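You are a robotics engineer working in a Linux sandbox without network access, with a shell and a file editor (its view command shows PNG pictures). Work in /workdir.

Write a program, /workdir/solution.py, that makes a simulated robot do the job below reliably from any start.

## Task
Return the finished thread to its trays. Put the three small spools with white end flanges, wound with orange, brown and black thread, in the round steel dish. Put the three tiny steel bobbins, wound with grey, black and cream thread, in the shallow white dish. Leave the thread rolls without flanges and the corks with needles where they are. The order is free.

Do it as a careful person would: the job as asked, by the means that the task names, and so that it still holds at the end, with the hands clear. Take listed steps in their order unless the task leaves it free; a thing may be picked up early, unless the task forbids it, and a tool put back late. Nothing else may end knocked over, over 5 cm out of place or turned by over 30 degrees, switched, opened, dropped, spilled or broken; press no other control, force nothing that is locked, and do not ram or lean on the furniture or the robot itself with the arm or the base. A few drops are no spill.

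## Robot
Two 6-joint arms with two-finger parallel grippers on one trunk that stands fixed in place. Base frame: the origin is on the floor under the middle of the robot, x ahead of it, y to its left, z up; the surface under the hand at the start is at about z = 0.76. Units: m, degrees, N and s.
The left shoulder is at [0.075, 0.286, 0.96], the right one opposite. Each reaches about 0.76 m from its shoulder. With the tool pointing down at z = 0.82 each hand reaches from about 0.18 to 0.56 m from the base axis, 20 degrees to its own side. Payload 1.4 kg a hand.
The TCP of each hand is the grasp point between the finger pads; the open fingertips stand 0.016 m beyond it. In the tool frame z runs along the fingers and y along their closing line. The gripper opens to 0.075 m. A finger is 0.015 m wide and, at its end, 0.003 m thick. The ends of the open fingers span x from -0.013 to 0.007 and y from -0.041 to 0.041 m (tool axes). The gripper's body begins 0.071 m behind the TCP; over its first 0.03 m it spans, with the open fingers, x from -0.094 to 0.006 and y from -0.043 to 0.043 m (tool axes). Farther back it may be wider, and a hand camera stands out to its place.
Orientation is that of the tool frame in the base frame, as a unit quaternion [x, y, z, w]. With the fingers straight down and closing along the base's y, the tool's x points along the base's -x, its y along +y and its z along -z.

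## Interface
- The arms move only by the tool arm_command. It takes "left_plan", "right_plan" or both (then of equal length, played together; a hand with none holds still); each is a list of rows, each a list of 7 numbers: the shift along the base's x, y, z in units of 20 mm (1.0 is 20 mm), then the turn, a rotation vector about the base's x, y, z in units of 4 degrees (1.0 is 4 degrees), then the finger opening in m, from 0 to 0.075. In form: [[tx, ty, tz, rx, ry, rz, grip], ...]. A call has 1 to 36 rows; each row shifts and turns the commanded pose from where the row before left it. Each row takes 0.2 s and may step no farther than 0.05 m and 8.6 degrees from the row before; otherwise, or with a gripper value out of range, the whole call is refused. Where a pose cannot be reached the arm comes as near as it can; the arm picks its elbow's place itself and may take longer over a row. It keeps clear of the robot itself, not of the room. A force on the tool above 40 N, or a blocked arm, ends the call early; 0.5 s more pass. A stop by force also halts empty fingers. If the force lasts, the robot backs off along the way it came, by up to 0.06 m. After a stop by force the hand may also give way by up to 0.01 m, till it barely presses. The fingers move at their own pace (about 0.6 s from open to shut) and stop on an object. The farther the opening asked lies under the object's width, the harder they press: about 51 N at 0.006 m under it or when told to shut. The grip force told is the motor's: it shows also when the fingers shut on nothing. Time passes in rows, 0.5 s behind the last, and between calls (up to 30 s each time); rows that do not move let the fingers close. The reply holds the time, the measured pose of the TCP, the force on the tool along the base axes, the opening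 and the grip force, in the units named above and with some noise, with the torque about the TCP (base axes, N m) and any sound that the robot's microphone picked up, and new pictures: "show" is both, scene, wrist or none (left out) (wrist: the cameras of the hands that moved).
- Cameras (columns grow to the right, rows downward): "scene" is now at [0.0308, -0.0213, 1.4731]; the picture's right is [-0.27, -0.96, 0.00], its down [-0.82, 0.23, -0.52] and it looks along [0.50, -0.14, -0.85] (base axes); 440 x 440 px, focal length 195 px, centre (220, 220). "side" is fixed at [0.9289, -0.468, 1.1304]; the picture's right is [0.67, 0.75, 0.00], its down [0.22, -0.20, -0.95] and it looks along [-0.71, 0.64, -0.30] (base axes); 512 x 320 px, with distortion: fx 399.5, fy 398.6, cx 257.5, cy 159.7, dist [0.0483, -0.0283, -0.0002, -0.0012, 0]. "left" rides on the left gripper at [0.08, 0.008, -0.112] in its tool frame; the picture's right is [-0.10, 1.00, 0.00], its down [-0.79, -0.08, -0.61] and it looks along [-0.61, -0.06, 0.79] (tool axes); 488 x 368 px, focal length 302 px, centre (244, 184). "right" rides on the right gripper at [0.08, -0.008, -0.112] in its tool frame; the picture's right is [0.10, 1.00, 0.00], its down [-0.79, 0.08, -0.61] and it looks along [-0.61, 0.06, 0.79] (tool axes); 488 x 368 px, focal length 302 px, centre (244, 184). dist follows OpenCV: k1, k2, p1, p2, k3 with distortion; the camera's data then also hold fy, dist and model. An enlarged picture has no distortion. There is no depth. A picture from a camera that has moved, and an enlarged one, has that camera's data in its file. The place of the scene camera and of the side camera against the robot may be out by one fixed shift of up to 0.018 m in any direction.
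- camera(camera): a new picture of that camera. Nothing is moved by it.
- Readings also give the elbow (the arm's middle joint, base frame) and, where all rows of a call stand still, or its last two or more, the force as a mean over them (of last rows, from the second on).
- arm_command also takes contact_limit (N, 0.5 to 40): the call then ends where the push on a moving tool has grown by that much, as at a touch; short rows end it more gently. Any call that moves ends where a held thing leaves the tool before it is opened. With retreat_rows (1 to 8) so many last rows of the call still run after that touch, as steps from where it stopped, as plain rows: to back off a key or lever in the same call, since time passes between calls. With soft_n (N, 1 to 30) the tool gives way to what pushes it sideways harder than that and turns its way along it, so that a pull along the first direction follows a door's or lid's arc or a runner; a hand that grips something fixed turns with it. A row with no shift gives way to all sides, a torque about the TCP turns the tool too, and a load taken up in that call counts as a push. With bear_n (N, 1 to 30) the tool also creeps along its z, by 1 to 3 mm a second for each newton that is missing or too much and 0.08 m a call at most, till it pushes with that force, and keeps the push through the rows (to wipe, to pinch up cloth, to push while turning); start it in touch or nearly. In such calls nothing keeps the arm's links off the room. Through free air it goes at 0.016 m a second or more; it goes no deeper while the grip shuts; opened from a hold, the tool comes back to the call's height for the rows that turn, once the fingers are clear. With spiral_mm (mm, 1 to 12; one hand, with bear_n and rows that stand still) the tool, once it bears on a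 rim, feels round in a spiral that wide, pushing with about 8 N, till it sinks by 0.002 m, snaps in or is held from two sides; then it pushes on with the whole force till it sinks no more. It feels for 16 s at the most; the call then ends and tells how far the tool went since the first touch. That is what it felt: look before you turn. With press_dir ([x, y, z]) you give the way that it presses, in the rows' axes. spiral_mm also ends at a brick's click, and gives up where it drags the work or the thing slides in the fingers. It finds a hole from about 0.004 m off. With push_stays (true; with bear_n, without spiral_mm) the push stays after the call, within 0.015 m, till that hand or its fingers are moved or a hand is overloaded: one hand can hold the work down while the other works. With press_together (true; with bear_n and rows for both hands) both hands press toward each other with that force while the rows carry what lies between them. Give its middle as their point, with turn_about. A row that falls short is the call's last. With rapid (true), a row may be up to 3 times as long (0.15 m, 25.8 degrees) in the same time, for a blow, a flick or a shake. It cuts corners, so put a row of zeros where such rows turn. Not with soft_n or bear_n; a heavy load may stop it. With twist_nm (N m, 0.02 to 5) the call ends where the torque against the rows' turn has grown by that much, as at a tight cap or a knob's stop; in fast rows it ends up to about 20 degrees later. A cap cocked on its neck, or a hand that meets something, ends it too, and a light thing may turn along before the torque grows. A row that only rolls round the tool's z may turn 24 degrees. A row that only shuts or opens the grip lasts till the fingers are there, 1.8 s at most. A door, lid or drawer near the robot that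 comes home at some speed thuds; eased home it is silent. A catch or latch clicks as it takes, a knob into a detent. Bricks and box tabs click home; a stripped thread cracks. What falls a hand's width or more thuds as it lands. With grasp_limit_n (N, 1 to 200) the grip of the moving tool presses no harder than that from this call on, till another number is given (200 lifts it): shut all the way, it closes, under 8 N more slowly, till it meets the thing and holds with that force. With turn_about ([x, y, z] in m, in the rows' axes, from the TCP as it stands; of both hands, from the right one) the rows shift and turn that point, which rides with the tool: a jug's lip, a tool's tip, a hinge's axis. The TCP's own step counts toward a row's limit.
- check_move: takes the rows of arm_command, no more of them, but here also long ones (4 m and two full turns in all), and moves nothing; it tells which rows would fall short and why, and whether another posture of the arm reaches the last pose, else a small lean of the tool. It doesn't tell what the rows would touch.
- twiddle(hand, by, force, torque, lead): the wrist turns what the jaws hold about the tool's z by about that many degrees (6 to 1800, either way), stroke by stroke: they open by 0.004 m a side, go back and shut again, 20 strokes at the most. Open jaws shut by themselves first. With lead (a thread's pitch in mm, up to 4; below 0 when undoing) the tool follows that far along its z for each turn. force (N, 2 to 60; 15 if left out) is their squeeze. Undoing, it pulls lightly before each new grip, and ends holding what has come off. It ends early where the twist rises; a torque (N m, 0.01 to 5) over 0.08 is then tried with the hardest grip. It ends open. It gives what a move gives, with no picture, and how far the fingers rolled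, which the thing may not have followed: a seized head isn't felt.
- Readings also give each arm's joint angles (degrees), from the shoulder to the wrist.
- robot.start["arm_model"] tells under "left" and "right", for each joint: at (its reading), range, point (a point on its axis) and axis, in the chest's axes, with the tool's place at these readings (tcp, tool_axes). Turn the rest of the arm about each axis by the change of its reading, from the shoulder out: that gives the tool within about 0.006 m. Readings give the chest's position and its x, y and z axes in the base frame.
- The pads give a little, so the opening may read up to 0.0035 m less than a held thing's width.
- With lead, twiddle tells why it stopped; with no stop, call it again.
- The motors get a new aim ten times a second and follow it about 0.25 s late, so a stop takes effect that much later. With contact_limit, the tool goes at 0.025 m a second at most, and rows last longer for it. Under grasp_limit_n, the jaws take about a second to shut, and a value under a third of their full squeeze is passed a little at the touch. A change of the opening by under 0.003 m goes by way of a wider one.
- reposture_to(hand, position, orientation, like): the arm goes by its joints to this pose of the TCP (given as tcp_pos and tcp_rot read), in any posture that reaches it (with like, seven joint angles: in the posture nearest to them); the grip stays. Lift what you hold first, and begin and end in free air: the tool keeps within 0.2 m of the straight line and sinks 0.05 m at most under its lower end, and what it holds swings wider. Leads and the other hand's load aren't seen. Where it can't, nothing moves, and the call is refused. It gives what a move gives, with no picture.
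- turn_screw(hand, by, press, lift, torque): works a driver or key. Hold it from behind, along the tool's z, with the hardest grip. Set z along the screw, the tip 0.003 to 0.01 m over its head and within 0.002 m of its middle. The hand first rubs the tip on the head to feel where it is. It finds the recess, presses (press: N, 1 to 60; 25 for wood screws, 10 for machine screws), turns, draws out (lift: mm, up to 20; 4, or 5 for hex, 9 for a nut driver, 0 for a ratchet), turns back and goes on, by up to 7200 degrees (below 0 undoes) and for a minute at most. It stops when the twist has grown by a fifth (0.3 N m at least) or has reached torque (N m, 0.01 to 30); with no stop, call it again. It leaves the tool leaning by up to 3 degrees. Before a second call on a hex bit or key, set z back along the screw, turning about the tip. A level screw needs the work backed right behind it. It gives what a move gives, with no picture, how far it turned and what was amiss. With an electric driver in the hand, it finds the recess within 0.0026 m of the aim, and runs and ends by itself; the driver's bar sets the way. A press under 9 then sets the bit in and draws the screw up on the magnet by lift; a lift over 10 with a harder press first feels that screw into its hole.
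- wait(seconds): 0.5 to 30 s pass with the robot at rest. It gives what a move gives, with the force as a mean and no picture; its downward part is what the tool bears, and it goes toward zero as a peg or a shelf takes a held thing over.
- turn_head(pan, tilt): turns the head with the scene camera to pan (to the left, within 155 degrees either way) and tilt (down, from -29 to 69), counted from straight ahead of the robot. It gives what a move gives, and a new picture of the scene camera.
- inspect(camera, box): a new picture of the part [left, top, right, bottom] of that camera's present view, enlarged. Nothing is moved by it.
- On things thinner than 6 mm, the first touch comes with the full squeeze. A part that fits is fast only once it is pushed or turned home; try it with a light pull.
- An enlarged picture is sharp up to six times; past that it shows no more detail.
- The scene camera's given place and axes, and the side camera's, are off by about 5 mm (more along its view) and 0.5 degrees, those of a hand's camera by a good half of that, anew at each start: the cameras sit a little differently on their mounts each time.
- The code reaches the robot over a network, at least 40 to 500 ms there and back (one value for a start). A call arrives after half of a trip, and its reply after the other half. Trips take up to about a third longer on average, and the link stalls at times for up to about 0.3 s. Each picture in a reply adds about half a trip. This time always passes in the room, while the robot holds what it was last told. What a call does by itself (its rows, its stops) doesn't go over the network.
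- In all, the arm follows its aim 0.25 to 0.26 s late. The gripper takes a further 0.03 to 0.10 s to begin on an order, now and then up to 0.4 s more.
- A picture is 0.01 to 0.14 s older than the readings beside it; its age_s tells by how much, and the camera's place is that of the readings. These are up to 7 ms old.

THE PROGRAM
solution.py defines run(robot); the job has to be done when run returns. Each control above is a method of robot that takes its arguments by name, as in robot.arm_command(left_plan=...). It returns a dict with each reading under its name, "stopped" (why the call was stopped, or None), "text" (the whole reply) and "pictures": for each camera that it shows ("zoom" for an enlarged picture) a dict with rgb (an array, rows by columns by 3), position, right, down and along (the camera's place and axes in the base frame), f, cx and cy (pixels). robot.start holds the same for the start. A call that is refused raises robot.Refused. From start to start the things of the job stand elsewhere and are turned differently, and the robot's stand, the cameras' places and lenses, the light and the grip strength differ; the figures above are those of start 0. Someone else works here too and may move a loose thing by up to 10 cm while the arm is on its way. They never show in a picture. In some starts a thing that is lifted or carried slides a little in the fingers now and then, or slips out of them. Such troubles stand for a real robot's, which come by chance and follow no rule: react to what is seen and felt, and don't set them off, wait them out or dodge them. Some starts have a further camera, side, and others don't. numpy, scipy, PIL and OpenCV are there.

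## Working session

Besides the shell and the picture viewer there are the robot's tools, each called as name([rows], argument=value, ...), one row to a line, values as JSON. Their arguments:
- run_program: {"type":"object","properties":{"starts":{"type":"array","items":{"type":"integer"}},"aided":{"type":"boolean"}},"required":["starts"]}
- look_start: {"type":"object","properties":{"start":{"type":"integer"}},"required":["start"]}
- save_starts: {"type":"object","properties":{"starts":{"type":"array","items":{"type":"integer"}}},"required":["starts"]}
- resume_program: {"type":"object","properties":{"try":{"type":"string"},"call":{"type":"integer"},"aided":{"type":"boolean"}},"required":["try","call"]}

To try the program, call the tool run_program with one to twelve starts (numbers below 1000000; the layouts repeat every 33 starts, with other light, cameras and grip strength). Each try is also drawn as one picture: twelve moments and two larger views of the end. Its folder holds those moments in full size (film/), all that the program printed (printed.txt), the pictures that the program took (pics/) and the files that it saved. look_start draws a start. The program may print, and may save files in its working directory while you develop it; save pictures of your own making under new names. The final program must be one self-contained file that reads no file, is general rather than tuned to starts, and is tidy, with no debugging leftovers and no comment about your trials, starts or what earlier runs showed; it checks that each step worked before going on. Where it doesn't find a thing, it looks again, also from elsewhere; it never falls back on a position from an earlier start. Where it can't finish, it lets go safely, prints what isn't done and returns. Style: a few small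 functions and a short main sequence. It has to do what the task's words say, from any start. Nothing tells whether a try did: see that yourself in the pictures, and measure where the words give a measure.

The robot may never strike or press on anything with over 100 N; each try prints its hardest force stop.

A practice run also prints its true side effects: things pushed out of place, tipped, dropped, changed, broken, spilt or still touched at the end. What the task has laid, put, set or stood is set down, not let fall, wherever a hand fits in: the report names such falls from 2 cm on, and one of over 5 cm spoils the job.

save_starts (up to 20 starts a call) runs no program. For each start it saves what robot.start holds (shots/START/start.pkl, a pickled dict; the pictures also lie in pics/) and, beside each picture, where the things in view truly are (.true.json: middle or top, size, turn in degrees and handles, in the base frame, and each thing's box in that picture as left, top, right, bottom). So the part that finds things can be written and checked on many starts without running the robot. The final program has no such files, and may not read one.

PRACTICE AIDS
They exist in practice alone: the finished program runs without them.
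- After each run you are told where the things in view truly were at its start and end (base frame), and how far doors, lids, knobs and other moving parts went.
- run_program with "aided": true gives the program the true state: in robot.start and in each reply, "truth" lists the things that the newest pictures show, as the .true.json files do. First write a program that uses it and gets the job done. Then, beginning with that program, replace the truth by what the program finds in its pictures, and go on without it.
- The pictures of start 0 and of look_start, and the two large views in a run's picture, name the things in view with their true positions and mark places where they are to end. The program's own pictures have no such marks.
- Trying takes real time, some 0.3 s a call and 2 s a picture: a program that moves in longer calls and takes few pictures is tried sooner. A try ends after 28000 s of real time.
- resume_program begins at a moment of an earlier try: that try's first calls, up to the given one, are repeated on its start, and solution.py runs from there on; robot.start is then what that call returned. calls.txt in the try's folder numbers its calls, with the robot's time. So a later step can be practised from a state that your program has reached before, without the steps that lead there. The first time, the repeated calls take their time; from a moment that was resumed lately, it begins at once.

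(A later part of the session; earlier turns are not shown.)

run_program(starts=[0,4,7,9,12,18,28,19], aided=true)

```text
start 0: the program ran to its end; ended at 767 s after 337 calls; force stops 0; side effects: none; picture: runs/023_start0/film.png
truly, at the start (base frame, m): thread spool middle [0.382, -0.053, 0.777], turned -96.0 degrees; bobbin dish middle [0.455, 0.08, 0.781], turned -90.0 degrees; thread spool middle [0.526, -0.048, 0.777], turned -94.0 degrees; thread spool middle [0.461, -0.053, 0.777], turned -96.0 degrees; bobbin middle [0.527, -0.156, 0.77], turned -86.0 degrees; button dish middle [0.59, 0.06, 0.772], turned -90.0 degrees; bobbin middle [0.491, -0.154, 0.77], turned -75.0 degrees; bobbin middle [0.419, -0.139, 0.766], turned 147.0 degrees; sewing needle middle [0.346, -0.161, 0.787], turned 56.0 degrees; sewing needle middle [0.341, -0.152, 0.785], turned 57.0 degrees; sewing needle middle [0.344, -0.166, 0.781], turned 56.0 degrees; printed needle cork middle [0.295, -0.161, 0.775], turned 64.0 degrees; sewing needle middle [0.339, -0.171, 0.779], turned 57.0 degrees; sewing needle middle [0.345, -0.158, 0.78], turned 56.0 degrees; linen thread roll middle [0.302, -0.112, 0.777], turned -102.0 degrees; sewing needle middle [0.344, -0.148, 0.777], turned 57.0 degrees
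truly, at the end (base frame, m): thread spool middle [0.382, -0.053, 0.777], turned -96.0 degrees; bobbin dish middle [0.455, 0.08, 0.781], turned -90.0 degrees; thread spool middle [0.526, -0.048, 0.777], turned -94.0 degrees; thread spool middle [0.461, -0.053, 0.777], turned -96.0 degrees; bobbin middle [0.527, -0.146, 0.771], turned 92.0 degrees; button dish middle [0.59, 0.06, 0.772], turned -90.0 degrees; bobbin middle [0.496, -0.15, 0.77], turned 12.0 degrees; bobbin middle [0.419, -0.139, 0.766], turned 147.0 degrees; zip tape middle [0.511, -0.183, 0.764], turned to 6.1 degrees (shut 0.0, open 100.0); zip tape middle [0.458, -0.183, 0.763], turned to -1.3 degrees (shut 0.0, open 100.0); thread end middle [0.496, -0.112, 0.76]; zip pull middle [0.504, -0.201, 0.765], turned to -0.0 degrees (shut 0.0, open 165.0); thread end middle [0.506, -0.109, 0.76]; thread end middle [0.502, -0.106, 0.76]; zip slider middle [0.493, -0.202, 0.762], slid to 0.0 (shut 0.0, open 0.146); zip tape middle [0.48, -0.201, 0.761], turned to -0.0 degrees (shut 0.0, open 100.0)
truly, parts that move: zip pull turns from 0 (shut) to 165 (open) degrees: -0 at the start, -0 to -0 on the way, -0 at the end; zip tape turns from 0 (shut) to 100 (open) degrees: -0 at the start, -0 to -0 on the way, -0 at the end; zip slider slides from 0 (shut) to 312 (open) mm: -0 at the start, -0 to -0 on the way, -0 at the end; zip tape turns from 0 (shut) to 100 (open) degrees: 0 at the start, 0 to 0 on the way, 0 at the end; zip tape turns from 0 (shut) to 100 (open) degrees: 0 at the start, 0 to 0 on the way, 0 at the end; zip tape turns from 0 (shut) to 100 (open) degrees: 0 at the start, 0 to 0 on the way, 0 at the end; zip tape turns from 0 (shut) to 100 (open) degrees: -0.2 at the start, -0.2 to -0.2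 on the way, -0.2 at the end; zip tape turns from 0 (shut) to 100 (open) degrees: 0.8 at the start, 0.8 to 0.8 on the way, 0.8 at the end
face pitch -1 cycles 70 odd 0 all last limit 4 w 11.4 jump 1.3
rim pitch -1 cycles 28 odd 1 turned last limit 4 w 11.1 jump 0.4

start 4: the program ran to its end; ended at 1222 s after 463 calls; force stops 0; side effects: none; picture: runs/023_start4/film.png
truly, at the start (base frame, m): thread spool middle [0.332, -0.053, 0.777], turned -96.0 degrees; bobbin dish middle [0.405, 0.08, 0.781], turned -90.0 degrees; thread spool middle [0.476, -0.048, 0.777], turned -94.0 degrees; thread spool middle [0.411, -0.053, 0.777], turned -96.0 degrees; bobbin middle [0.477, -0.156, 0.77], turned -86.0 degrees; button dish middle [0.547, 0.071, 0.772], turned -90.0 degrees; bobbin middle [0.441, -0.154, 0.77], turned -75.0 degrees; bobbin middle [0.406, -0.097, 0.766], turned -100.0 degrees; sewing needle middle [0.296, -0.161, 0.787], turned 56.0 degrees; sewing needle middle [0.291, -0.152, 0.785], turned 57.0 degrees; sewing needle middle [0.294, -0.166, 0.781], turned 56.0 degrees; sewing needle middle [0.295, -0.158, 0.78], turned 56.0 degrees; sewing needle middle [0.289, -0.171, 0.779], turned 57.0 degrees; sewing needle middle [0.294, -0.148, 0.777], turned 57.0 degrees; sewing needle middle [0.357, -0.104, 0.785], turned 43.0 degrees; sewing needle middle [0.293, -0.153, 0.772], turned 57.0 degrees
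truly, at the end (base frame, m): thread spool middle [0.332, -0.053, 0.777], turned -96.0 degrees; bobbin dish middle [0.405, 0.08, 0.781], turned -90.0 degrees; thread spool middle [0.476, -0.048, 0.777], turned -94.0 degrees; thread spool middle [0.411, -0.053, 0.777], turned -96.0 degrees; bobbin middle [0.481, -0.16, 0.771], turned 90.0 degrees; button dish middle [0.547, 0.071, 0.772], turned -90.0 degrees; bobbin middle [0.442, -0.145, 0.77], turned 92.0 degrees; bobbin middle [0.406, -0.097, 0.766], turned -100.0 degrees; thread end middle [0.435, -0.134, 0.76]; zip tape middle [0.42, -0.19, 0.766], turned to 3.6 degrees (shut 0.0, open 100.0); zip tape middle [0.429, -0.201, 0.761], turned to -0.0 degrees (shut 0.0, open 100.0); zip tape middle [0.474, -0.192, 0.765], turned to -6.1 degrees (shut 0.0, open 100.0); thread end middle [0.474, -0.108, 0.76]; thread end middle [0.472, -0.105, 0.76]; zip tape middle [0.443, -0.215, 0.763], turned to 2.9 degrees (shut 0.0, open 100.0); zip pull middle [0.412, -0.216, 0.766], turned to -0.0 degrees (shut 0.0, open 165.0)
truly, parts that move: zip tape turns from 0 (shut) to 100 (open) degrees: -0 at the start, -0 to -0 on the way, -0 at the end; zip tape turns from 0 (shut) to 100 (open) degrees: 0 at the start, 0 to 0 on the way, 0 at the end; zip tape turns from 0 (shut) to 100 (open) degrees: 0 at the start, 0 to 0 on the way, 0 at the end; zip tape turns from 0 (shut) to 100 (open) degrees: -0 at the start, -0 to -0 on the way, -0 at the end; zip tape turns from 0 (shut) to 100 (open) degrees: -0 at the start, -0 to -0 on the way, -0 at the end; zip tape turns from 0 (shut) to 100 (open) degrees: -0.2 at the start, -0.2 to -0.2 on the way, -0.2 at the end; zip tape turns from 0 (shut) to 100 (open) degrees: 0.8 at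 the start, 0.8 to 0.8 on the way, 0.8 at the end; zip tape turns from 0 (shut) to 100 (open) degrees: 0 at the start, 0 to 0 on the way, 0 at the end
face pitch -12 cycles 70 odd 0 all last limit 4 w 11.2 jump 1.1
rim pitch -20 cycles 70 odd 0 all last limit 4 w 20.1 jump 2.3

start 7: the program ran to its end; ended at 661 s after 300 calls; force stops 0; side effects: none; picture: runs/023_start7/film.png
truly, at the start (base frame, m): thread spool middle [0.332, -0.053, 0.777], turned -96.0 degrees; bobbin dish middle [0.405, 0.08, 0.781], turned -90.0 degrees; thread spool middle [0.476, -0.048, 0.777], turned -94.0 degrees; thread spool middle [0.411, -0.053, 0.777], turned -96.0 degrees; bobbin middle [0.477, -0.156, 0.77], turned -86.0 degrees; button dish middle [0.54, 0.06, 0.772], turned -90.0 degrees; bobbin middle [0.441, -0.154, 0.77], turned -75.0 degrees; bobbin middle [0.378, -0.148, 0.766], turned 92.0 degrees; sewing needle middle [0.296, -0.161, 0.787], turned 56.0 degrees; sewing needle middle [0.294, -0.166, 0.781], turned 56.0 degrees; sewing needle middle [0.291, -0.152, 0.785], turned 57.0 degrees; sewing needle middle [0.289, -0.171, 0.779], turned 57.0 degrees; sewing needle middle [0.295, -0.158, 0.78], turned 56.0 degrees; sewing needle middle [0.289, -0.162, 0.774], turned 57.0 degrees; sewing needle middle [0.294, -0.148, 0.777], turned 57.0 degrees; zip tape middle [0.345, -0.227, 0.762], turned to 0.6 degrees (shut 0.0, open 100.0)
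truly, at the end (base frame, m): thread spool middle [0.332, -0.053, 0.777], turned -96.0 degrees; bobbin dish middle [0.405, 0.08, 0.781], turned -90.0 degrees; thread spool middle [0.476, -0.048, 0.777], turned -94.0 degrees; thread spool middle [0.411, -0.053, 0.777], turned -96.0 degrees; bobbin middle [0.484, -0.152, 0.771], turned 58.0 degrees; button dish middle [0.54, 0.06, 0.772], turned -90.0 degrees; bobbin middle [0.441, -0.158, 0.77], turned 100.0 degrees; bobbin middle [0.378, -0.148, 0.766], turned 92.0 degrees; thread end middle [0.448, -0.164, 0.762]; zip tape middle [0.46, -0.186, 0.764], turned to 7.5 degrees (shut 0.0, open 100.0); zip tape middle [0.406, -0.186, 0.763], turned to -1.7 degrees (shut 0.0, open 100.0); zip pull middle [0.455, -0.204, 0.765], turned to -0.0 degrees (shut 0.0, open 165.0); zip slider middle [0.445, -0.206, 0.762], slid to 0.0001 (shut 0.0, open 0.146); zip tape middle [0.431, -0.206, 0.761], turned to -0.0 degrees (shut 0.0, open 100.0); thread end middle [0.47, -0.118, 0.76]; zip tape middle [0.444, -0.216, 0.764], turned to 2.5 degrees (shut 0.0, open 100.0)
truly, parts that move: zip tape turns from 0 (shut) to 100 (open) degrees: 0.6 at the start, -0.2 to 0.6 on the way, -0.2 at the end; zip tape turns from 0 (shut) to 100 (open) degrees: -0 at the start, -0 to -0 on the way, -0 at the end; zip tape turns from 0 (shut) to 100 (open) degrees: 0 at the start, 0 to 0 on the way, 0 at the end; zip tape turns from 0 (shut) to 100 (open) degrees: 0 at the start, 0 to 0 on the way, 0 at the end; zip tape turns from 0 (shut) to 100 (open) degrees: -0 at the start, -0 to -0 on the way, -0 at the end; zip tape turns from 0 (shut) to 100 (open) degrees: -0 at the start, -0 to -0 on the way, -0 at the end; zip tape turns from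 0 (shut) to 100 (open) degrees: -0.2 at the start, -0.2 to -0.2 on the way, -0.2 at the end; zip tape turns from 0 (shut) to 100 (open) degrees: 0 at the start, 0 to 0 on the way, 0 at the end
face pitch -7 cycles 16 odd 0 turned last limit 4 w 11.4 jump 3.1
rim pitch -13 cycles 70 odd 2 all last limit 4 w 20.4 jump 0.1

start 9: the program ran to its end; ended at 512 s after 231 calls; force stops 0; side effects: none; picture: runs/023_start9/film.png
truly, at the start (base frame, m): thread spool middle [0.332, -0.003, 0.777], turned -96.0 degrees; bobbin dish middle [0.405, 0.13, 0.781], turned -90.0 degrees; thread spool middle [0.476, 0.002, 0.777], turned -94.0 degrees; thread spool middle [0.411, -0.003, 0.777], turned -96.0 degrees; bobbin middle [0.477, -0.106, 0.77], turned -86.0 degrees; button dish middle [0.54, 0.11, 0.772], turned -90.0 degrees; bobbin middle [0.441, -0.104, 0.77], turned -75.0 degrees; bobbin middle [0.406, -0.079, 0.766], turned -9.0 degrees; sewing needle middle [0.296, -0.111, 0.787], turned 56.0 degrees; sewing needle middle [0.291, -0.102, 0.785], turned 57.0 degrees; sewing needle middle [0.294, -0.116, 0.781], turned 56.0 degrees; sewing needle middle [0.295, -0.108, 0.78], turned 56.0 degrees; sewing needle middle [0.289, -0.121, 0.779], turned 57.0 degrees; sewing needle middle [0.294, -0.098, 0.777], turned 57.0 degrees; sewing needle middle [0.289, -0.112, 0.774], turned 57.0 degrees; sewing needle middle [0.293, -0.103, 0.772], turned 57.0 degrees
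truly, at the end (base frame, m): thread spool middle [0.332, -0.003, 0.777], turned -96.0 degrees; bobbin dish middle [0.405, 0.13, 0.781], turned -90.0 degrees; thread spool middle [0.476, 0.002, 0.777], turned -94.0 degrees; thread spool middle [0.411, -0.003, 0.777], turned -96.0 degrees; bobbin middle [0.485, -0.103, 0.77], turned -135.0 degrees; button dish middle [0.54, 0.11, 0.772], turned -90.0 degrees; bobbin middle [0.46, -0.103, 0.77], turned 103.0 degrees; bobbin middle [0.406, -0.079, 0.766], turned -9.0 degrees; thread end middle [0.46, -0.1, 0.76]; thread end middle [0.46, -0.069, 0.76]; zip tape middle [0.47, -0.145, 0.767], turned to 1.3 degrees (shut 0.0, open 100.0); thread end middle [0.504, -0.098, 0.76]; tape-edged zip middle [0.483, -0.15, 0.761], turned -87.0 degrees; thread end middle [0.457, -0.045, 0.76]; zip tape middle [0.416, -0.142, 0.765], turned to 1.3 degrees (shut 0.0, open 100.0); zip tape middle [0.444, -0.167, 0.764], turned to 4.1 degrees (shut 0.0, open 100.0)
truly, parts that move: zip tape turns from 0 (shut) to 100 (open) degrees: 0 at the start, 0 to 0 on the way, 0 at the end; zip tape turns from 0 (shut) to 100 (open) degrees: -0 at the start, -0 to -0 on the way, -0 at the end; zip tape turns from 0 (shut) to 100 (open) degrees: -0 at the start, -0 to -0 on the way, -0 at the end; zip tape turns from 0 (shut) to 100 (open) degrees: 0 at the start, 0 to 0 on the way, 0 at the end; zip tape turns from 0 (shut) to 100 (open) degrees: -0 at the start, -0 to -0 on the way, -0 at the end; zip pull turns from 0 (shut) to 165 (open) degrees: -0 at the start, -0 to -0 on the way, -0 at the end; zip slider slides from 0 (shut) to 312 (open) mm: -0 at the start, -0 to -0 on the way, -0 at the end; zip tape turns from 0 (shut) to 100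 (open) degrees: 0.8 at the start, 0.8 to 0.8 on the way, 0.8 at the end
rim pitch -18 cycles 62 odd 1 drift last limit 4 w 20.1 jump 1.9
face something is in the fingers' way

start 12: the program ran to its end; ended at 748 s after 328 calls; force stops 0; side effects: none; picture: runs/023_start12/film.png
truly, at the start (base frame, m): thread spool middle [0.382, -0.053, 0.777], turned -96.0 degrees; bobbin dish middle [0.455, 0.08, 0.781], turned -90.0 degrees; thread spool middle [0.526, -0.048, 0.777], turned -94.0 degrees; thread spool middle [0.461, -0.053, 0.777], turned -96.0 degrees; bobbin middle [0.527, -0.156, 0.77], turned -86.0 degrees; button dish middle [0.59, 0.06, 0.772], turned -90.0 degrees; bobbin middle [0.491, -0.154, 0.77], turned -75.0 degrees; bobbin middle [0.404, -0.155, 0.766], turned 98.0 degrees; sewing needle middle [0.346, -0.161, 0.787], turned 56.0 degrees; sewing needle middle [0.341, -0.152, 0.785], turned 57.0 degrees; printed needle cork middle [0.295, -0.161, 0.775], turned 64.0 degrees; sewing needle middle [0.344, -0.166, 0.781], turned 56.0 degrees; sewing needle middle [0.339, -0.171, 0.779], turned 57.0 degrees; sewing needle middle [0.345, -0.158, 0.78], turned 56.0 degrees; sewing needle middle [0.344, -0.148, 0.777], turned 57.0 degrees; sewing needle middle [0.339, -0.162, 0.774], turned 57.0 degrees
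truly, at the end (base frame, m): thread spool middle [0.382, -0.053, 0.777], turned -96.0 degrees; bobbin dish middle [0.455, 0.08, 0.781], turned -90.0 degrees; thread spool middle [0.526, -0.048, 0.777], turned -94.0 degrees; thread spool middle [0.461, -0.053, 0.777], turned -96.0 degrees; bobbin middle [0.549, -0.158, 0.766], turned -1.0 degrees; button dish middle [0.59, 0.06, 0.772], turned -90.0 degrees; bobbin middle [0.512, -0.148, 0.77], turned -84.0 degrees; bobbin middle [0.404, -0.155, 0.766], turned 98.0 degrees; thread end middle [0.509, -0.138, 0.761]; thread end middle [0.519, -0.129, 0.76]; thread end middle [0.498, -0.107, 0.76]; zip tape middle [0.52, -0.199, 0.766], turned to -0.3 degrees (shut 0.0, open 100.0); zip tape middle [0.466, -0.194, 0.765], turned to 1.7 degrees (shut 0.0, open 100.0); tape-edged zip middle [0.534, -0.204, 0.761], turned -91.0 degrees; zip tape middle [0.48, -0.207, 0.761], turned to -0.0 degrees (shut 0.0, open 100.0); zip tape middle [0.494, -0.22, 0.764], turned to 2.5 degrees (shut 0.0, open 100.0)
truly, parts that move: zip pull turns from 0 (shut) to 165 (open) degrees: -0 at the start, -0 to 0.1 on the way, -0 at the end; zip tape turns from 0 (shut) to 100 (open) degrees: -0 at the start, -0 to -0 on the way, -0 at the end; zip slider slides from 0 (shut) to 312 (open) mm: -0 at the start, -0 to -0 on the way, -0 at the end; zip tape turns from 0 (shut) to 100 (open) degrees: 0 at the start, 0 to 0 on the way, 0 at the end; zip tape turns from 0 (shut) to 100 (open) degrees: 0 at the start, 0 to 0 on the way, 0 at the end; zip tape turns from 0 (shut) to 100 (open) degrees: 0 at the start, 0 to 0 on the way, 0 at the end; zip tape turns from 0 (shut) to 100 (open) degrees: -0.2 at the start, -0.2 to 0 on the way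, 0 at the end; zip tape turns from 0 (shut) to 100 (open) degrees: 0.8 at the start, -0.1 to 0.8 on the way, -0.1 at the end
rim pitch -11 cycles 70 odd 1 all last limit 4 w 20.4 jump 0.4
face pitch -20 cycles 25 odd 0 drift last limit 8 w 11.2 jump 0.1

start 18: the program ran to its end; ended at 997 s after 463 calls; force stops 0; side effects: zip chunky link0 was changed; picture: runs/023_start18/film.png
truly, at the start (base frame, m): thread spool middle [0.282, -0.053, 0.777], turned -96.0 degrees; bobbin dish middle [0.355, 0.08, 0.781], turned -90.0 degrees; thread spool middle [0.426, -0.048, 0.777], turned -94.0 degrees; thread spool middle [0.361, -0.053, 0.777], turned -96.0 degrees; bobbin middle [0.427, -0.156, 0.77], turned -86.0 degrees; button dish middle [0.49, 0.06, 0.772], turned -90.0 degrees; bobbin middle [0.391, -0.154, 0.77], turned -75.0 degrees; bobbin middle [0.334, -0.155, 0.766], turned 136.0 degrees; sewing needle middle [0.246, -0.161, 0.787], turned 56.0 degrees; zip tape middle [0.302, -0.247, 0.761], turned to -0.0 degrees (shut 0.0, open 100.0); zip tape middle [0.295, -0.227, 0.762], turned to 0.6 degrees (shut 0.0, open 100.0); zip pull middle [0.362, -0.212, 0.766], turned to -0.0 degrees (shut 0.0, open 165.0); zip tape middle [0.351, -0.23, 0.762], turned to -0.7 degrees (shut 0.0, open 100.0); open-end jacket zip middle [0.29, -0.279, 0.763], turned -90.0 degrees; sewing needle middle [0.244, -0.166, 0.781], turned 56.0 degrees; zip tape middle [0.32, -0.189, 0.762], turned to -0.5 degrees (shut 0.0, open 100.0)
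truly, at the end (base frame, m): thread spool middle [0.282, -0.053, 0.777], turned -96.0 degrees; bobbin dish middle [0.355, 0.08, 0.781], turned -90.0 degrees; thread spool middle [0.426, -0.048, 0.777], turned -94.0 degrees; thread spool middle [0.361, -0.053, 0.777], turned -96.0 degrees; bobbin middle [0.419, -0.151, 0.77], turned 93.0 degrees; button dish middle [0.49, 0.06, 0.772], turned -90.0 degrees; bobbin middle [0.38, -0.154, 0.77], turned -101.0 degrees; bobbin middle [0.333, -0.151, 0.766], turned 135.0 degrees; zip tape middle [0.358, -0.181, 0.763], turned to -1.8 degrees (shut 0.0, open 100.0); thread end middle [0.392, -0.128, 0.76]; zip tape middle [0.411, -0.181, 0.764], turned to 7.9 degrees (shut 0.0, open 100.0); zip pull middle [0.404, -0.2, 0.765], turned to -0.0 degrees (shut 0.0, open 165.0); zip tape middle [0.38, -0.201, 0.761], turned to -0.0 degrees (shut 0.0, open 100.0); thread end middle [0.415, -0.127, 0.76]; zip slider middle [0.393, -0.202, 0.762], slid to 0.0 (shut 0.0, open 0.146); zip pull middle [0.362, -0.215, 0.766], turned to -0.0 degrees (shut 0.0, open 165.0)
truly, parts that move: zip tape turns from 0 (shut) to 100 (open) degrees: -0 at the start, -0 to -0 on the way, -0 at the end; zip tape turns from 0 (shut) to 100 (open) degrees: 0.6 at the start, 0.6 to 0.6 on the way, 0.6 at the end; zip pull turns from 0 (shut) to 165 (open) degrees: -0 at the start, -0 to -0 on the way, -0 at the end; zip tape turns from 0 (shut) to 100 (open) degrees: -0.7 at the start, -0.7 to -0.7 on the way, -0.7 at the end; zip tape turns from 0 (shut) to 100 (open) degrees: -0.5 at the start, -0.5 to -0.5 on the way, -0.5 at the end; zip tape turns from 0 (shut) to 100 (open) degrees: -0 at the start, -0 to -0 on the way, -0 at the end; zip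 tape turns from 0 (shut) to 100 (open) degrees: -0 at the start, -0 to -0 on the way, -0 at the end; zip tape turns from 0 (shut) to 100 (open) degrees: -0.1 at the start, -0.1 to -0.1 on the way, -0.1 at the end
face pitch -12 cycles 70 odd 0 all last limit 4 w 11.4 jump 0.6
rim pitch -9 cycles 70 odd 0 all last limit 4 w 20.2 jump 0.2

start 28: the program ran to its end; ended at 967 s after 371 calls; force stops 0; side effects: none; picture: runs/023_start28/film.png
truly, at the start (base frame, m): thread spool middle [0.282, -0.053, 0.777], turned -96.0 degrees; bobbin dish middle [0.355, 0.08, 0.781], turned -90.0 degrees; thread spool middle [0.426, -0.048, 0.777], turned -94.0 degrees; thread spool middle [0.361, -0.053, 0.777], turned -96.0 degrees; bobbin middle [0.427, -0.156, 0.77], turned -86.0 degrees; button dish middle [0.49, 0.06, 0.772], turned -90.0 degrees; bobbin middle [0.391, -0.154, 0.77], turned -75.0 degrees; bobbin middle [0.322, -0.148, 0.766], turned 143.0 degrees; sewing needle middle [0.246, -0.161, 0.787], turned 56.0 degrees; zip tape middle [0.302, -0.247, 0.761], turned to -0.0 degrees (shut 0.0, open 100.0); zip tape middle [0.295, -0.227, 0.762], turned to 0.6 degrees (shut 0.0, open 100.0); zip pull middle [0.362, -0.212, 0.766], turned to -0.0 degrees (shut 0.0, open 165.0); zip tape middle [0.351, -0.23, 0.762], turned to -0.7 degrees (shut 0.0, open 100.0); open-end jacket zip middle [0.29, -0.279, 0.763], turned -90.0 degrees; zip tape middle [0.32, -0.189, 0.762], turned to -0.5 degrees (shut 0.0, open 100.0); antique brass zip middle [0.363, -0.248, 0.761], turned -90.0 degrees
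truly, at the end (base frame, m): thread spool middle [0.282, -0.053, 0.777], turned -96.0 degrees; bobbin dish middle [0.355, 0.08, 0.781], turned -90.0 degrees; thread spool middle [0.426, -0.048, 0.777], turned -94.0 degrees; thread spool middle [0.361, -0.053, 0.777], turned -96.0 degrees; bobbin middle [0.425, -0.15, 0.771], turned 95.0 degrees; button dish middle [0.49, 0.06, 0.772], turned -90.0 degrees; bobbin middle [0.397, -0.158, 0.767], turned 8.0 degrees; bobbin middle [0.322, -0.148, 0.766], turned 143.0 degrees; thread end middle [0.395, -0.139, 0.761]; thread end middle [0.405, -0.131, 0.76]; zip tape middle [0.418, -0.185, 0.764], turned to 7.4 degrees (shut 0.0, open 100.0); zip tape middle [0.364, -0.185, 0.763], turned to -1.6 degrees (shut 0.0, open 100.0); zip pull middle [0.405, -0.203, 0.765], turned to -0.0 degrees (shut 0.0, open 165.0); zip slider middle [0.394, -0.205, 0.762], slid to 0.0 (shut 0.0, open 0.146); zip tape middle [0.381, -0.204, 0.761], turned to -0.0 degrees (shut 0.0, open 100.0); thread end middle [0.392, -0.105, 0.76]
truly, parts that move: zip tape turns from 0 (shut) to 100 (open) degrees: -0 at the start, -0 to -0 on the way, -0 at the end; zip tape turns from 0 (shut) to 100 (open) degrees: 0.6 at the start, 0.6 to 0.6 on the way, 0.6 at the end; zip pull turns from 0 (shut) to 165 (open) degrees: -0 at the start, -0 to 0.1 on the way, -0 at the end; zip tape turns from 0 (shut) to 100 (open) degrees: -0.7 at the start, -0.7 to -0.7 on the way, -0.7 at the end; zip tape turns from 0 (shut) to 100 (open) degrees: -0.5 at the start, -0.5 to -0.5 on the way, -0.5 at the end; zip tape turns from 0 (shut) to 100 (open) degrees: -0 at the start, -0 to -0 on the way, -0 at the end; zip tape turns from 0 (shut) to 100 (open) degrees: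 -0 at the start, -0 to -0 on the way, -0 at the end; zip tape turns from 0 (shut) to 100 (open) degrees: -0.1 at the start, -0.1 to -0.1 on the way, -0.1 at the end
face pitch -9 cycles 70 odd 0 all last limit 4 w 11.3 jump 0.8
rim pitch -4 cycles 40 odd 0 lost {'name': 'bobbin', 'centre': [0.397, -0.158, 0.767], 'size': [0.021, 0.021, 0.011], 'yaw': 8.0, 'tilt': 169, 'foot_top_z': [0.759, 0.776]} last limit 4 w 20.5 jump 1.5

start 19: the program ran to its end; ended at 705 s after 299 calls; force stops 0; side effects: none; picture: runs/023_start19/film.png
truly, at the start (base frame, m): thread spool middle [0.332, -0.003, 0.777], turned -96.0 degrees; bobbin dish middle [0.405, 0.13, 0.781], turned -90.0 degrees; thread spool middle [0.476, 0.002, 0.777], turned -94.0 degrees; thread spool middle [0.411, -0.003, 0.777], turned -96.0 degrees; bobbin middle [0.477, -0.106, 0.77], turned -86.0 degrees; button dish middle [0.54, 0.11, 0.772], turned -90.0 degrees; bobbin middle [0.441, -0.104, 0.77], turned -75.0 degrees; bobbin middle [0.387, -0.079, 0.766], turned 138.0 degrees; sewing needle middle [0.296, -0.111, 0.787], turned 56.0 degrees; sewing needle middle [0.291, -0.102, 0.785], turned 57.0 degrees; sewing needle middle [0.294, -0.116, 0.781], turned 56.0 degrees; sewing needle middle [0.295, -0.108, 0.78], turned 56.0 degrees; sewing needle middle [0.289, -0.121, 0.779], turned 57.0 degrees; sewing needle middle [0.294, -0.098, 0.777], turned 57.0 degrees; sewing needle middle [0.289, -0.112, 0.774], turned 57.0 degrees; sewing needle middle [0.358, -0.054, 0.785], turned 43.0 degrees
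truly, at the end (base frame, m): thread spool middle [0.332, -0.003, 0.777], turned -96.0 degrees; bobbin dish middle [0.405, 0.13, 0.781], turned -90.0 degrees; thread spool middle [0.476, 0.002, 0.777], turned -94.0 degrees; thread spool middle [0.411, -0.003, 0.777], turned -96.0 degrees; bobbin middle [0.479, -0.109, 0.77], turned 76.0 degrees; button dish middle [0.54, 0.11, 0.772], turned -90.0 degrees; bobbin middle [0.431, -0.107, 0.771], turned -108.0 degrees; bobbin middle [0.387, -0.079, 0.766], turned 138.0 degrees; thread end middle [0.433, -0.091, 0.76]; zip tape middle [0.414, -0.144, 0.766], turned to 3.6 degrees (shut 0.0, open 100.0); thread end middle [0.457, -0.071, 0.761]; thread end middle [0.468, -0.067, 0.76]; zip tape middle [0.467, -0.149, 0.767], turned to -3.3 degrees (shut 0.0, open 100.0); zip tape middle [0.426, -0.155, 0.761], turned to -0.0 degrees (shut 0.0, open 100.0); zip tape middle [0.443, -0.169, 0.763], turned to 1.8 degrees (shut 0.0, open 100.0); zip pull middle [0.412, -0.17, 0.766], turned to -0.0 degrees (shut 0.0, open 165.0)
truly, parts that move: zip tape turns from 0 (shut) to 100 (open) degrees: 0 at the start, 0 to 0 on the way, 0 at the end; zip tape turns from 0 (shut) to 100 (open) degrees: -0 at the start, -0 to -0 on the way, -0 at the end; zip tape turns from 0 (shut) to 100 (open) degrees: -0 at the start, -0 to -0 on the way, -0 at the end; zip slider slides from 0 (shut) to 312 (open) mm: -0 at the start, -0 to -0 on the way, -0 at the end; zip tape turns from 0 (shut) to 100 (open) degrees: 0 at the start, 0 to 0 on the way, 0 at the end; zip pull turns from 0 (shut) to 165 (open) degrees: -0 at the start, -0 to -0 on the way, -0 at the end; zip tape turns from 0 (shut) to 100 (open) degrees: -0.2 at the start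, -0.2 to -0.2 on the way, -0.2 at the end; zip tape turns from 0 (shut) to 100 (open) degrees: 0.8 at the start, -0.5 to 0.8 on the way, -0.5 at the end
rim pitch -2 cycles 70 odd 3 all last limit 4 w 20.2 jump 0.7
face pitch -23 cycles 16 odd 0 turned last limit 4 w 11.1 jump 0.2
```

```bash
cd /workdir && cat core_v15.py harness.py > solution.py; python - <<'E'
import glob,numpy as np
np.set_printoptions(precision=1,suppress=True)
R=[]
for f in glob.glob('runs/023*/grips.txt'):
    for l in open(f):
        a=l.split(None,6);R.append((a[0],int(a[1]),*map(float,a[2:6]),a[6].strip(),f[5:16]))
for m in('face','rim'):
    for lim in(8,4):
        S=np.array([r[2:6] for r in R if r[0]==m and r[1]==lim])
        print(m,lim,len(S),'w',np.percentile(S[:,1],[0,5,50,95,100]),'F',np.percentile(S[:,2],[5,50,95,100]),'jump',np.percentile(S[:,3],[50,90,99,100]))
for r in R:
    if abs(r[3]-(20.5 if r[0]=='rim' else 11.1))>1 or r[5]>4: print(r)
E
```

```text
face 8 169 w [10.6 10.8 11.2 11.4 11.6] F [ 5.1  9.9 25.6 29. ] jump [1.  1.8 2.8 3.1]
face 4 168 w [10.7 10.9 11.2 11.4 11.6] F [ 4.1  5.8 22.9 26. ] jump [1.  2.3 3.3 3.9]
rim 8 240 w [19.9 20.  20.4 20.7 22.8] F [ 5.3  6.9 10.7 15.5] jump [0.7 2.  3.1 3.6]
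rim 4 240 w [11.1 20.1 20.4 20.7 22.4] F [4.5 6.1 7.1 8.6] jump [0.8 2.  3.3 4.5]
('rim', 4, -1.0, 20.5, 5.2, 4.5, '(0.491, -0.157, 0.77, -78.0, 90)', '023_start0/')
('rim', 4, -1.0, 11.1, 4.8, 0.4, '(0.496, -0.15, 0.77, 12.0, 90)', '023_start0/')
('rim', 8, -18.0, 22.8, 7.4, 0.3, '(0.441, -0.104, 0.77, -79.0, 90)', '023_start9/')
('rim', 8, -13.0, 22.8, 8.4, 0.3, '(0.437, -0.158, 0.77, -47.0, 90)', '023_start7/')
('rim', 8, -13.0, 21.7, 12.1, 2.1, '(0.435, -0.158, 0.77, 125.0, 88)', '023_start7/')
('rim', 4, -2.0, 22.0, 4.3, 2.6, '(0.479, -0.112, 0.771, 88.0, 90)', '023_start19')
('rim', 8, -2.0, 22.8, 11.8, 0.2, '(0.478, -0.104, 0.77, 62.0, 91)', '023_start19')
('rim', 4, -2.0, 22.4, 6.4, 0.6, '(0.48, -0.107, 0.771, 73.0, 90)', '023_start19')
('rim', 8, -11.0, 22.4, 6.9, 0.2, '(0.519, -0.153, 0.771, 71.0, 90)', '023_start12')
```

```bash
cd /workdir && sed -n '252,258p' runs/022_start463244/calls.txt | cut -c1-150; cat > solution.py <<'E'
import numpy as np
def run(robot):
    def go(rows, lim=8, show='wrist'):
        r = robot.arm_command(left_plan=rows, grasp_limit_n=lim, show=show)
        print(rows[-1], lim, r['left_gripper_width'], r['left_finger_force'], r['left_tcp_pos'], [(t['centre'], t['yaw'], t['tilt']) for t in r['truth'] if t['name'] == 'bobbin' and t['centre'][0] > .4 and t['centre'][1] < 0], r['stopped'])
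        return r
    go([[0] * 6 + [0.029]])
    go([[0] * 7] * 3)
E
```

```text
252 607.3 s arm_command
253 608.1 s arm_command
254 615.3 s arm_command
255 618.0 s arm_command
256 620.7 s arm_command
257 625.2 s arm_command
258 628.0 s arm_command
```

resume_program(try="022_start463244", call=255, aided=true)

```text
start 463244: the program ran to its end; ended at 622 s after 2 calls; force stops 0; side effects: bobbin black is still touched; thread black is still touched; picture: runs/024_start463244/film.png
truly, at the start (base frame, m): thread spool middle [0.332, -0.003, 0.777], turned -96.0 degrees; bobbin dish middle [0.405, 0.13, 0.781], turned -90.0 degrees; thread spool middle [0.476, 0.002, 0.777], turned -94.0 degrees; thread spool middle [0.411, -0.003, 0.777], turned -96.0 degrees; bobbin middle [0.477, -0.106, 0.77], turned -86.0 degrees; button dish middle [0.54, 0.11, 0.772], turned -90.0 degrees; bobbin middle [0.441, -0.104, 0.77], turned -75.0 degrees; bobbin middle [0.372, -0.1, 0.766], turned -96.0 degrees; linen thread roll middle [0.254, -0.005, 0.779], turned -92.0 degrees; sewing needle middle [0.296, -0.111, 0.787], turned 56.0 degrees; sewing needle middle [0.291, -0.102, 0.785], turned 57.0 degrees; sewing needle middle [0.294, -0.116, 0.781], turned 56.0 degrees; sewing needle middle [0.289, -0.121, 0.779], turned 57.0 degrees; sewing needle middle [0.295, -0.108, 0.78], turned 56.0 degrees; sewing needle middle [0.289, -0.112, 0.774], turned 57.0 degrees; sewing needle middle [0.294, -0.098, 0.777], turned 57.0 degrees
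truly, at the end (base frame, m): thread spool middle [0.373, 0.1, 0.791], turned -138.0 degrees; bobbin dish middle [0.405, 0.13, 0.781], turned -90.0 degrees; thread spool middle [0.404, 0.154, 0.791], turned 156.0 degrees; thread spool middle [0.43, 0.107, 0.791], turned -114.0 degrees; bobbin middle [0.518, 0.087, 0.778], turned -124.0 degrees; button dish middle [0.54, 0.11, 0.772], turned -90.0 degrees; bobbin middle [0.441, -0.106, 0.771], turned -150.0 degrees; bobbin middle [0.372, -0.1, 0.766], turned -96.0 degrees; thread end middle [0.45, -0.068, 0.761]; zip tape middle [0.423, -0.134, 0.764], turned to 0.8 degrees (shut 0.0, open 100.0); thread end middle [0.464, -0.054, 0.76]; zip tape middle [0.429, -0.147, 0.761], turned to -0.0 degrees (shut 0.0, open 100.0); zip pull middle [0.453, -0.147, 0.765], turned to -0.0 degrees (shut 0.0, open 165.0); zip tape middle [0.476, -0.134, 0.764], turned to -0.2 degrees (shut 0.0, open 100.0); tape-edged zip middle [0.483, -0.143, 0.761], turned -90.0 degrees; zip tape middle [0.443, -0.161, 0.763], turned to 1.2 degrees (shut 0.0, open 100.0)
truly, parts that move: zip tape turns from 0 (shut) to 100 (open) degrees: 0 at the start, 0 to 0 on the way, 0 at the end; zip tape turns from 0 (shut) to 100 (open) degrees: -0 at the start, -0 to -0 on the way, -0 at the end; zip tape turns from 0 (shut) to 100 (open) degrees: -0 at the start, -0 to -0 on the way, -0 at the end; zip slider slides from 0 (shut) to 312 (open) mm: -0 at the start, -0 to -0 on the way, -0 at the end; zip tape turns from 0 (shut) to 100 (open) degrees: 0 at the start, 0 to 0 on the way, 0 at the end; zip tape turns from 0 (shut) to 100 (open) degrees: -0 at the start, -0 to -0 on the way, -0 at the end; zip tape turns from 0 (shut) to 100 (open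) degrees: 0 at the start, 0 to 0 on the way, 0 at the end; zip tape turns from 0 (shut) to 100 (open) degrees: 0.8 at the start, 0.8 to 0.8 on the way, 0.8 at the end
[0, 0, 0, 0, 0, 0, 0.029] 8 0.0289 0.1 [0.4416, -0.0922, 0.778] [([0.441, -0.104, 0.77], -75.0, 90)] None
[0, 0, 0, 0, 0, 0, 0] 8 0.0113 5.2 [0.4424, -0.0932, 0.778] [([0.441, -0.106, 0.771], -150.0, 88)] None
```

```bash
cd /workdir; cat > exp_head.py <<'E'
import numpy as np
def run(robot):
    def go(rows, lim=8, show='wrist'):
        r = robot.arm_command(left_plan=np.float64(rows).tolist(), grasp_limit_n=lim, show=show)
        print(np.round(np.sum(rows, axis=0)[:3] * 20), rows[-1][6], lim, '->', r['left_gripper_width'], r['left_finger_force'], r['left_tcp_pos'], r['left_force'], [(t['centre'], t['yaw'], t['tilt']) for t in r['truth'] if t['name'] == 'bobbin' and t['centre'] != [0.372, -0.1, 0.766] and t['centre'][1] < 0.05], r['stopped'])
        return r
    z = lambda g, n=3: [[0] * 6 + [g]] * n
E
cat exp_head.py - > solution.py <<'E'
    go(z(0, 1))
    for i in range(3):
        go(z(0.03)); go(z(0), 20)
    go(z(0, 10), 200)
    go(z(0.03))
E
```

```text
(no output)
```

resume_program(try="022_start463244", call=256, aided=true)

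```text
start 463244: the program ran to its end; ended at 639 s after 9 calls; force stops 0; side effects: bobbin black is still touched; picture: runs/025_start463244/film.png
truly, at the start (base frame, m): thread spool middle [0.332, -0.003, 0.777], turned -96.0 degrees; bobbin dish middle [0.405, 0.13, 0.781], turned -90.0 degrees; thread spool middle [0.476, 0.002, 0.777], turned -94.0 degrees; thread spool middle [0.411, -0.003, 0.777], turned -96.0 degrees; bobbin middle [0.477, -0.106, 0.77], turned -86.0 degrees; button dish middle [0.54, 0.11, 0.772], turned -90.0 degrees; bobbin middle [0.441, -0.104, 0.77], turned -75.0 degrees; bobbin middle [0.372, -0.1, 0.766], turned -96.0 degrees; linen thread roll middle [0.254, -0.005, 0.779], turned -92.0 degrees; sewing needle middle [0.296, -0.111, 0.787], turned 56.0 degrees; sewing needle middle [0.291, -0.102, 0.785], turned 57.0 degrees; sewing needle middle [0.294, -0.116, 0.781], turned 56.0 degrees; sewing needle middle [0.289, -0.121, 0.779], turned 57.0 degrees; sewing needle middle [0.295, -0.108, 0.78], turned 56.0 degrees; sewing needle middle [0.289, -0.112, 0.774], turned 57.0 degrees; sewing needle middle [0.294, -0.098, 0.777], turned 57.0 degrees
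truly, at the end (base frame, m): thread spool middle [0.373, 0.1, 0.791], turned -138.0 degrees; bobbin dish middle [0.405, 0.13, 0.781], turned -90.0 degrees; thread spool middle [0.404, 0.154, 0.791], turned 156.0 degrees; thread spool middle [0.43, 0.107, 0.791], turned -114.0 degrees; bobbin middle [0.518, 0.087, 0.778], turned -124.0 degrees; button dish middle [0.54, 0.11, 0.772], turned -90.0 degrees; bobbin middle [0.429, -0.111, 0.773], turned -8.0 degrees; bobbin middle [0.372, -0.1, 0.766], turned -96.0 degrees; thread end middle [0.448, -0.103, 0.76]; zip tape middle [0.423, -0.134, 0.764], turned to 0.8 degrees (shut 0.0, open 100.0); thread end middle [0.464, -0.054, 0.76]; zip tape middle [0.476, -0.134, 0.764], turned to -0.2 degrees (shut 0.0, open 100.0); zip pull middle [0.453, -0.147, 0.765], turned to -0.0 degrees (shut 0.0, open 165.0); zip tape middle [0.429, -0.147, 0.761], turned to -0.0 degrees (shut 0.0, open 100.0); thread end middle [0.503, -0.098, 0.76]; tape-edged zip middle [0.483, -0.143, 0.761], turned -90.0 degrees
truly, parts that move: zip tape turns from 0 (shut) to 100 (open) degrees: 0.8 at the start, 0.8 to 0.8 on the way, 0.8 at the end; zip tape turns from 0 (shut) to 100 (open) degrees: -0 at the start, -0 to -0 on the way, -0 at the end; zip pull turns from 0 (shut) to 165 (open) degrees: -0 at the start, -0 to -0 on the way, -0 at the end; zip tape turns from 0 (shut) to 100 (open) degrees: -0.2 at the start, -0.2 to -0.2 on the way, -0.2 at the end; zip tape turns from 0 (shut) to 100 (open) degrees: 1.2 at the start, 1.2 to 1.2 on the way, 1.2 at the end
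[0 0 0] 0 8 -> 0.009 6.0 [0.4511, -0.0959, 0.7898] [0.4, 0.2, 1.5] [([0.446, -0.11, 0.781], -8.0, 140)] None
[0. 0. 0.] 0.03 8 -> 0.03 0.1 [0.4497, -0.0948, 0.788] [0.3, 0.0, 2.3] [([0.435, -0.112, 0.779], -8.0, 141)] None
[0 0 0] 0 20 -> 0.0082 37.5 [0.4465, -0.0916, 0.7831] [-1.6, 1.7, 0.7] [([0.441, -0.106, 0.774], -8.0, 141)] None
[0. 0. 0.] 0.03 8 -> 0.0296 0.1 [0.4464, -0.0917, 0.783] [-0.5, 1.4, 0.7] [([0.431, -0.109, 0.774], -8.0, 141)] None
[0 0 0] 0 20 -> 0.0082 37.9 [0.4462, -0.0917, 0.7829] [-0.3, 0.8, 1.3] [([0.441, -0.106, 0.774], -8.0, 141)] None
[0. 0. 0.] 0.03 8 -> 0.0296 0.0 [0.4461, -0.0918, 0.7828] [-0.3, 0.8, 1.2] [([0.431, -0.109, 0.773], -8.0, 141)] None
[0 0 0] 0 20 -> 0.0083 37.2 [0.4445, -0.0935, 0.783] [-1.4, 1.0, 0.1] [([0.439, -0.108, 0.774], -8.0, 141)] None
[0 0 0] 0 200 -> 0.0083 37.4 [0.4444, -0.0935, 0.7829] [-1.8, 1.5, 0.0] [([0.439, -0.108, 0.774], -8.0, 141)] None
[0. 0. 0.] 0.03 8 -> 0.0294 0.1 [0.4444, -0.0934, 0.7829] [0.1, 0.1, 0.1] [([0.429, -0.111, 0.773], -8.0, 141)] None
```

```bash
cd /workdir && cat exp_head.py - > solution.py <<'E'
    g = 0.03
    go(z(g))
    go([[0, 0, .5, 0, 0, 0, g]] + [[0, .5, 0, 0, 0, 0, g]] * 8)
    go([[0, 0, -.25, 0, 0, 0, g]] * 7)
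    for d in ((1, 0), (-1, 0), (-1, 0), (1, 0), (0, 1), (0, -1), (0, -1), (0, 1)):
        go([[.4 * d[0], .4 * d[1], 0, 0, 0, 0, g]] * 4)
    go([[0, 0, .5, 0, 0, 0, g]] * 5)
    go(z(0))
E
```

```text
(no output)
```

resume_program(try="022_start463244", call=256, aided=true)

```text
start 463244: the program ran to its end; ended at 644 s after 13 calls; force stops 0; side effects: bobbin black is still touched; picture: runs/026_start463244/film.png
truly, at the start (base frame, m): thread spool middle [0.332, -0.003, 0.777], turned -96.0 degrees; bobbin dish middle [0.405, 0.13, 0.781], turned -90.0 degrees; thread spool middle [0.476, 0.002, 0.777], turned -94.0 degrees; thread spool middle [0.411, -0.003, 0.777], turned -96.0 degrees; bobbin middle [0.477, -0.106, 0.77], turned -86.0 degrees; button dish middle [0.54, 0.11, 0.772], turned -90.0 degrees; bobbin middle [0.441, -0.104, 0.77], turned -75.0 degrees; bobbin middle [0.372, -0.1, 0.766], turned -96.0 degrees; linen thread roll middle [0.254, -0.005, 0.779], turned -92.0 degrees; sewing needle middle [0.296, -0.111, 0.787], turned 56.0 degrees; sewing needle middle [0.291, -0.102, 0.785], turned 57.0 degrees; sewing needle middle [0.294, -0.116, 0.781], turned 56.0 degrees; sewing needle middle [0.289, -0.121, 0.779], turned 57.0 degrees; sewing needle middle [0.295, -0.108, 0.78], turned 56.0 degrees; sewing needle middle [0.289, -0.112, 0.774], turned 57.0 degrees; sewing needle middle [0.294, -0.098, 0.777], turned 57.0 degrees
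truly, at the end (base frame, m): thread spool middle [0.373, 0.1, 0.791], turned -138.0 degrees; bobbin dish middle [0.405, 0.13, 0.781], turned -90.0 degrees; thread spool middle [0.404, 0.154, 0.791], turned 156.0 degrees; thread spool middle [0.43, 0.107, 0.791], turned -114.0 degrees; bobbin middle [0.518, 0.087, 0.778], turned -124.0 degrees; button dish middle [0.54, 0.11, 0.772], turned -90.0 degrees; bobbin middle [0.432, -0.029, 0.787], turned -9.0 degrees; bobbin middle [0.372, -0.1, 0.766], turned -96.0 degrees; thread end middle [0.44, -0.051, 0.762]; thread end middle [0.447, -0.052, 0.761]; thread end middle [0.368, -0.023, 0.76]; thread end middle [0.372, 0.014, 0.76]; sewing needle middle [0.359, -0.044, 0.777], turned 43.0 degrees; sewing needle middle [0.358, -0.048, 0.785], turned 43.0 degrees; sewing needle middle [0.358, -0.054, 0.785], turned 43.0 degrees; sewing needle middle [0.357, -0.056, 0.775], turned 42.0 degrees
truly, parts that move: zip tape turns from 0 (shut) to 100 (open) degrees: 0.8 at the start, 0.8 to 0.8 on the way, 0.8 at the end; zip tape turns from 0 (shut) to 100 (open) degrees: -0 at the start, -0 to -0 on the way, -0 at the end; zip pull turns from 0 (shut) to 165 (open) degrees: -0 at the start, -0 to -0 on the way, -0 at the end; zip tape turns from 0 (shut) to 100 (open) degrees: -0.2 at the start, -0.2 to -0.2 on the way, -0.2 at the end; zip tape turns from 0 (shut) to 100 (open) degrees: 1.2 at the start, 1.2 to 1.2 on the way, 1.2 at the end; zip tape turns from 0 (shut) to 100 (open) degrees: -0.2 at the start, -0.2 to 0.7 on the way, -0.2 at the end
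[0. 0. 0.] 0.03 8 -> 0.03 0.0 [0.4503, -0.0952, 0.7885] [-0.3, 1.0, 1.0] [([0.435, -0.112, 0.779], -8.0, 140)] None
[ 0. 80. 10.] 0.03 8 -> 0.03 0.1 [0.4409, -0.0135, 0.7821] [5.4, -4.5, -2.2] [([0.424, -0.031, 0.773], -9.0, 143)] None
[  0.   0. -35.] 0.03 8 -> 0.0301 0.3 [0.4442, -0.0171, 0.7782] [-2.1, 1.5, 8.9] [([0.428, -0.035, 0.771], -8.0, 141)] None
[32.  0.  0.] 0.03 8 -> 0.0302 1.4 [0.4663, -0.0244, 0.7775] [-7.9, 3.7, 8.1] [([0.448, -0.044, 0.771], -8.0, 140)] None
[-32.   0.   0.] 0.03 8 -> 0.0296 0.0 [0.4652, -0.028, 0.7781] [4.7, -2.3, 5.2] [([0.451, -0.045, 0.771], -7.0, 136)] None
[-32.   0.   0.] 0.03 8 -> 0.0296 0.1 [0.4409, -0.0292, 0.7782] [5.9, -3.0, 3.0] [([0.428, -0.047, 0.771], -6.0, 135)] None
[32.  0.  0.] 0.03 8 -> 0.0298 0.0 [0.4462, -0.0277, 0.7778] [-5.5, 2.9, 6.6] [([0.429, -0.047, 0.771], -8.0, 138)] None
[ 0. 32.  0.] 0.03 8 -> 0.0298 0.3 [0.4521, -0.0138, 0.7767] [5.4, -7.6, 2.2] [([0.434, -0.035, 0.771], -8.0, 135)] None
[  0. -32.   0.] 0.03 8 -> 0.0298 0.3 [0.4504, -0.0174, 0.7777] [-6.3, 6.8, 7.7] [([0.435, -0.034, 0.771], -8.0, 139)] None
[  0. -32.   0.] 0.03 8 -> 0.0297 0.0 [0.4544, -0.0421, 0.7788] [-3.8, 5.7, 7.1] [([0.441, -0.058, 0.771], -7.0, 140)] None
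[ 0. 32.  0.] 0.03 8 -> 0.0298 0.1 [0.4575, -0.0372, 0.7779] [3.1, -4.3, 4.1] [([0.441, -0.058, 0.771], -7.0, 136)] None
[ 0.  0. 50.] 0.03 8 -> 0.0298 0.1 [0.4349, -0.0127, 0.7926] [0.2, -0.6, -3.4] [([0.417, -0.031, 0.783], -9.0, 143)] None
[0 0 0] 0 8 -> 0.0088 33.9 [0.4388, -0.0136, 0.7964] [3.5, -2.7, 0.8] [([0.432, -0.029, 0.787], -9.0, 143)] None
```

```bash
cd /workdir && cat exp_head.py - > solution.py <<'E'
    g = 0.0
    go([[0, 0, .8, 0, 0, 0, g]] + [[0, .5, 0, 0, 0, 0, g]] * 8)
    for i in range(4):
        r = go(z(0.03, 2) + z(0, 3), 200)
        if r['left_gripper_width'] < .003: break
    for i in range(3):
        if r['left_gripper_width'] < .003: break
        r = go([[.2, 0, 0, 0, 0, 1, 0]] * 4 + [[-.2, 0, 0, 0, 0, -1, 0]] * 4 + z(0, 20), (8, 3, 200)[i])
    go(z(0.03))
    g = 0.03
    go([[0, 0, -.5, 0, 0, 0, g]] * 7)
    for d in ((1, 0), (-1, 0), (0, 1), (0, -1)):
        go([[.5 * d[0], .5 * d[1], 0, 0, 0, 0, g]] * 5 + [[-.5 * d[0], -.5 * d[1], 0, 0, 0, 0, g]] * 5)
    go([[0, 0, .5, 0, 0, 0, g]] * 9)
    go(z(0))
E
```

```text
(no output)
```

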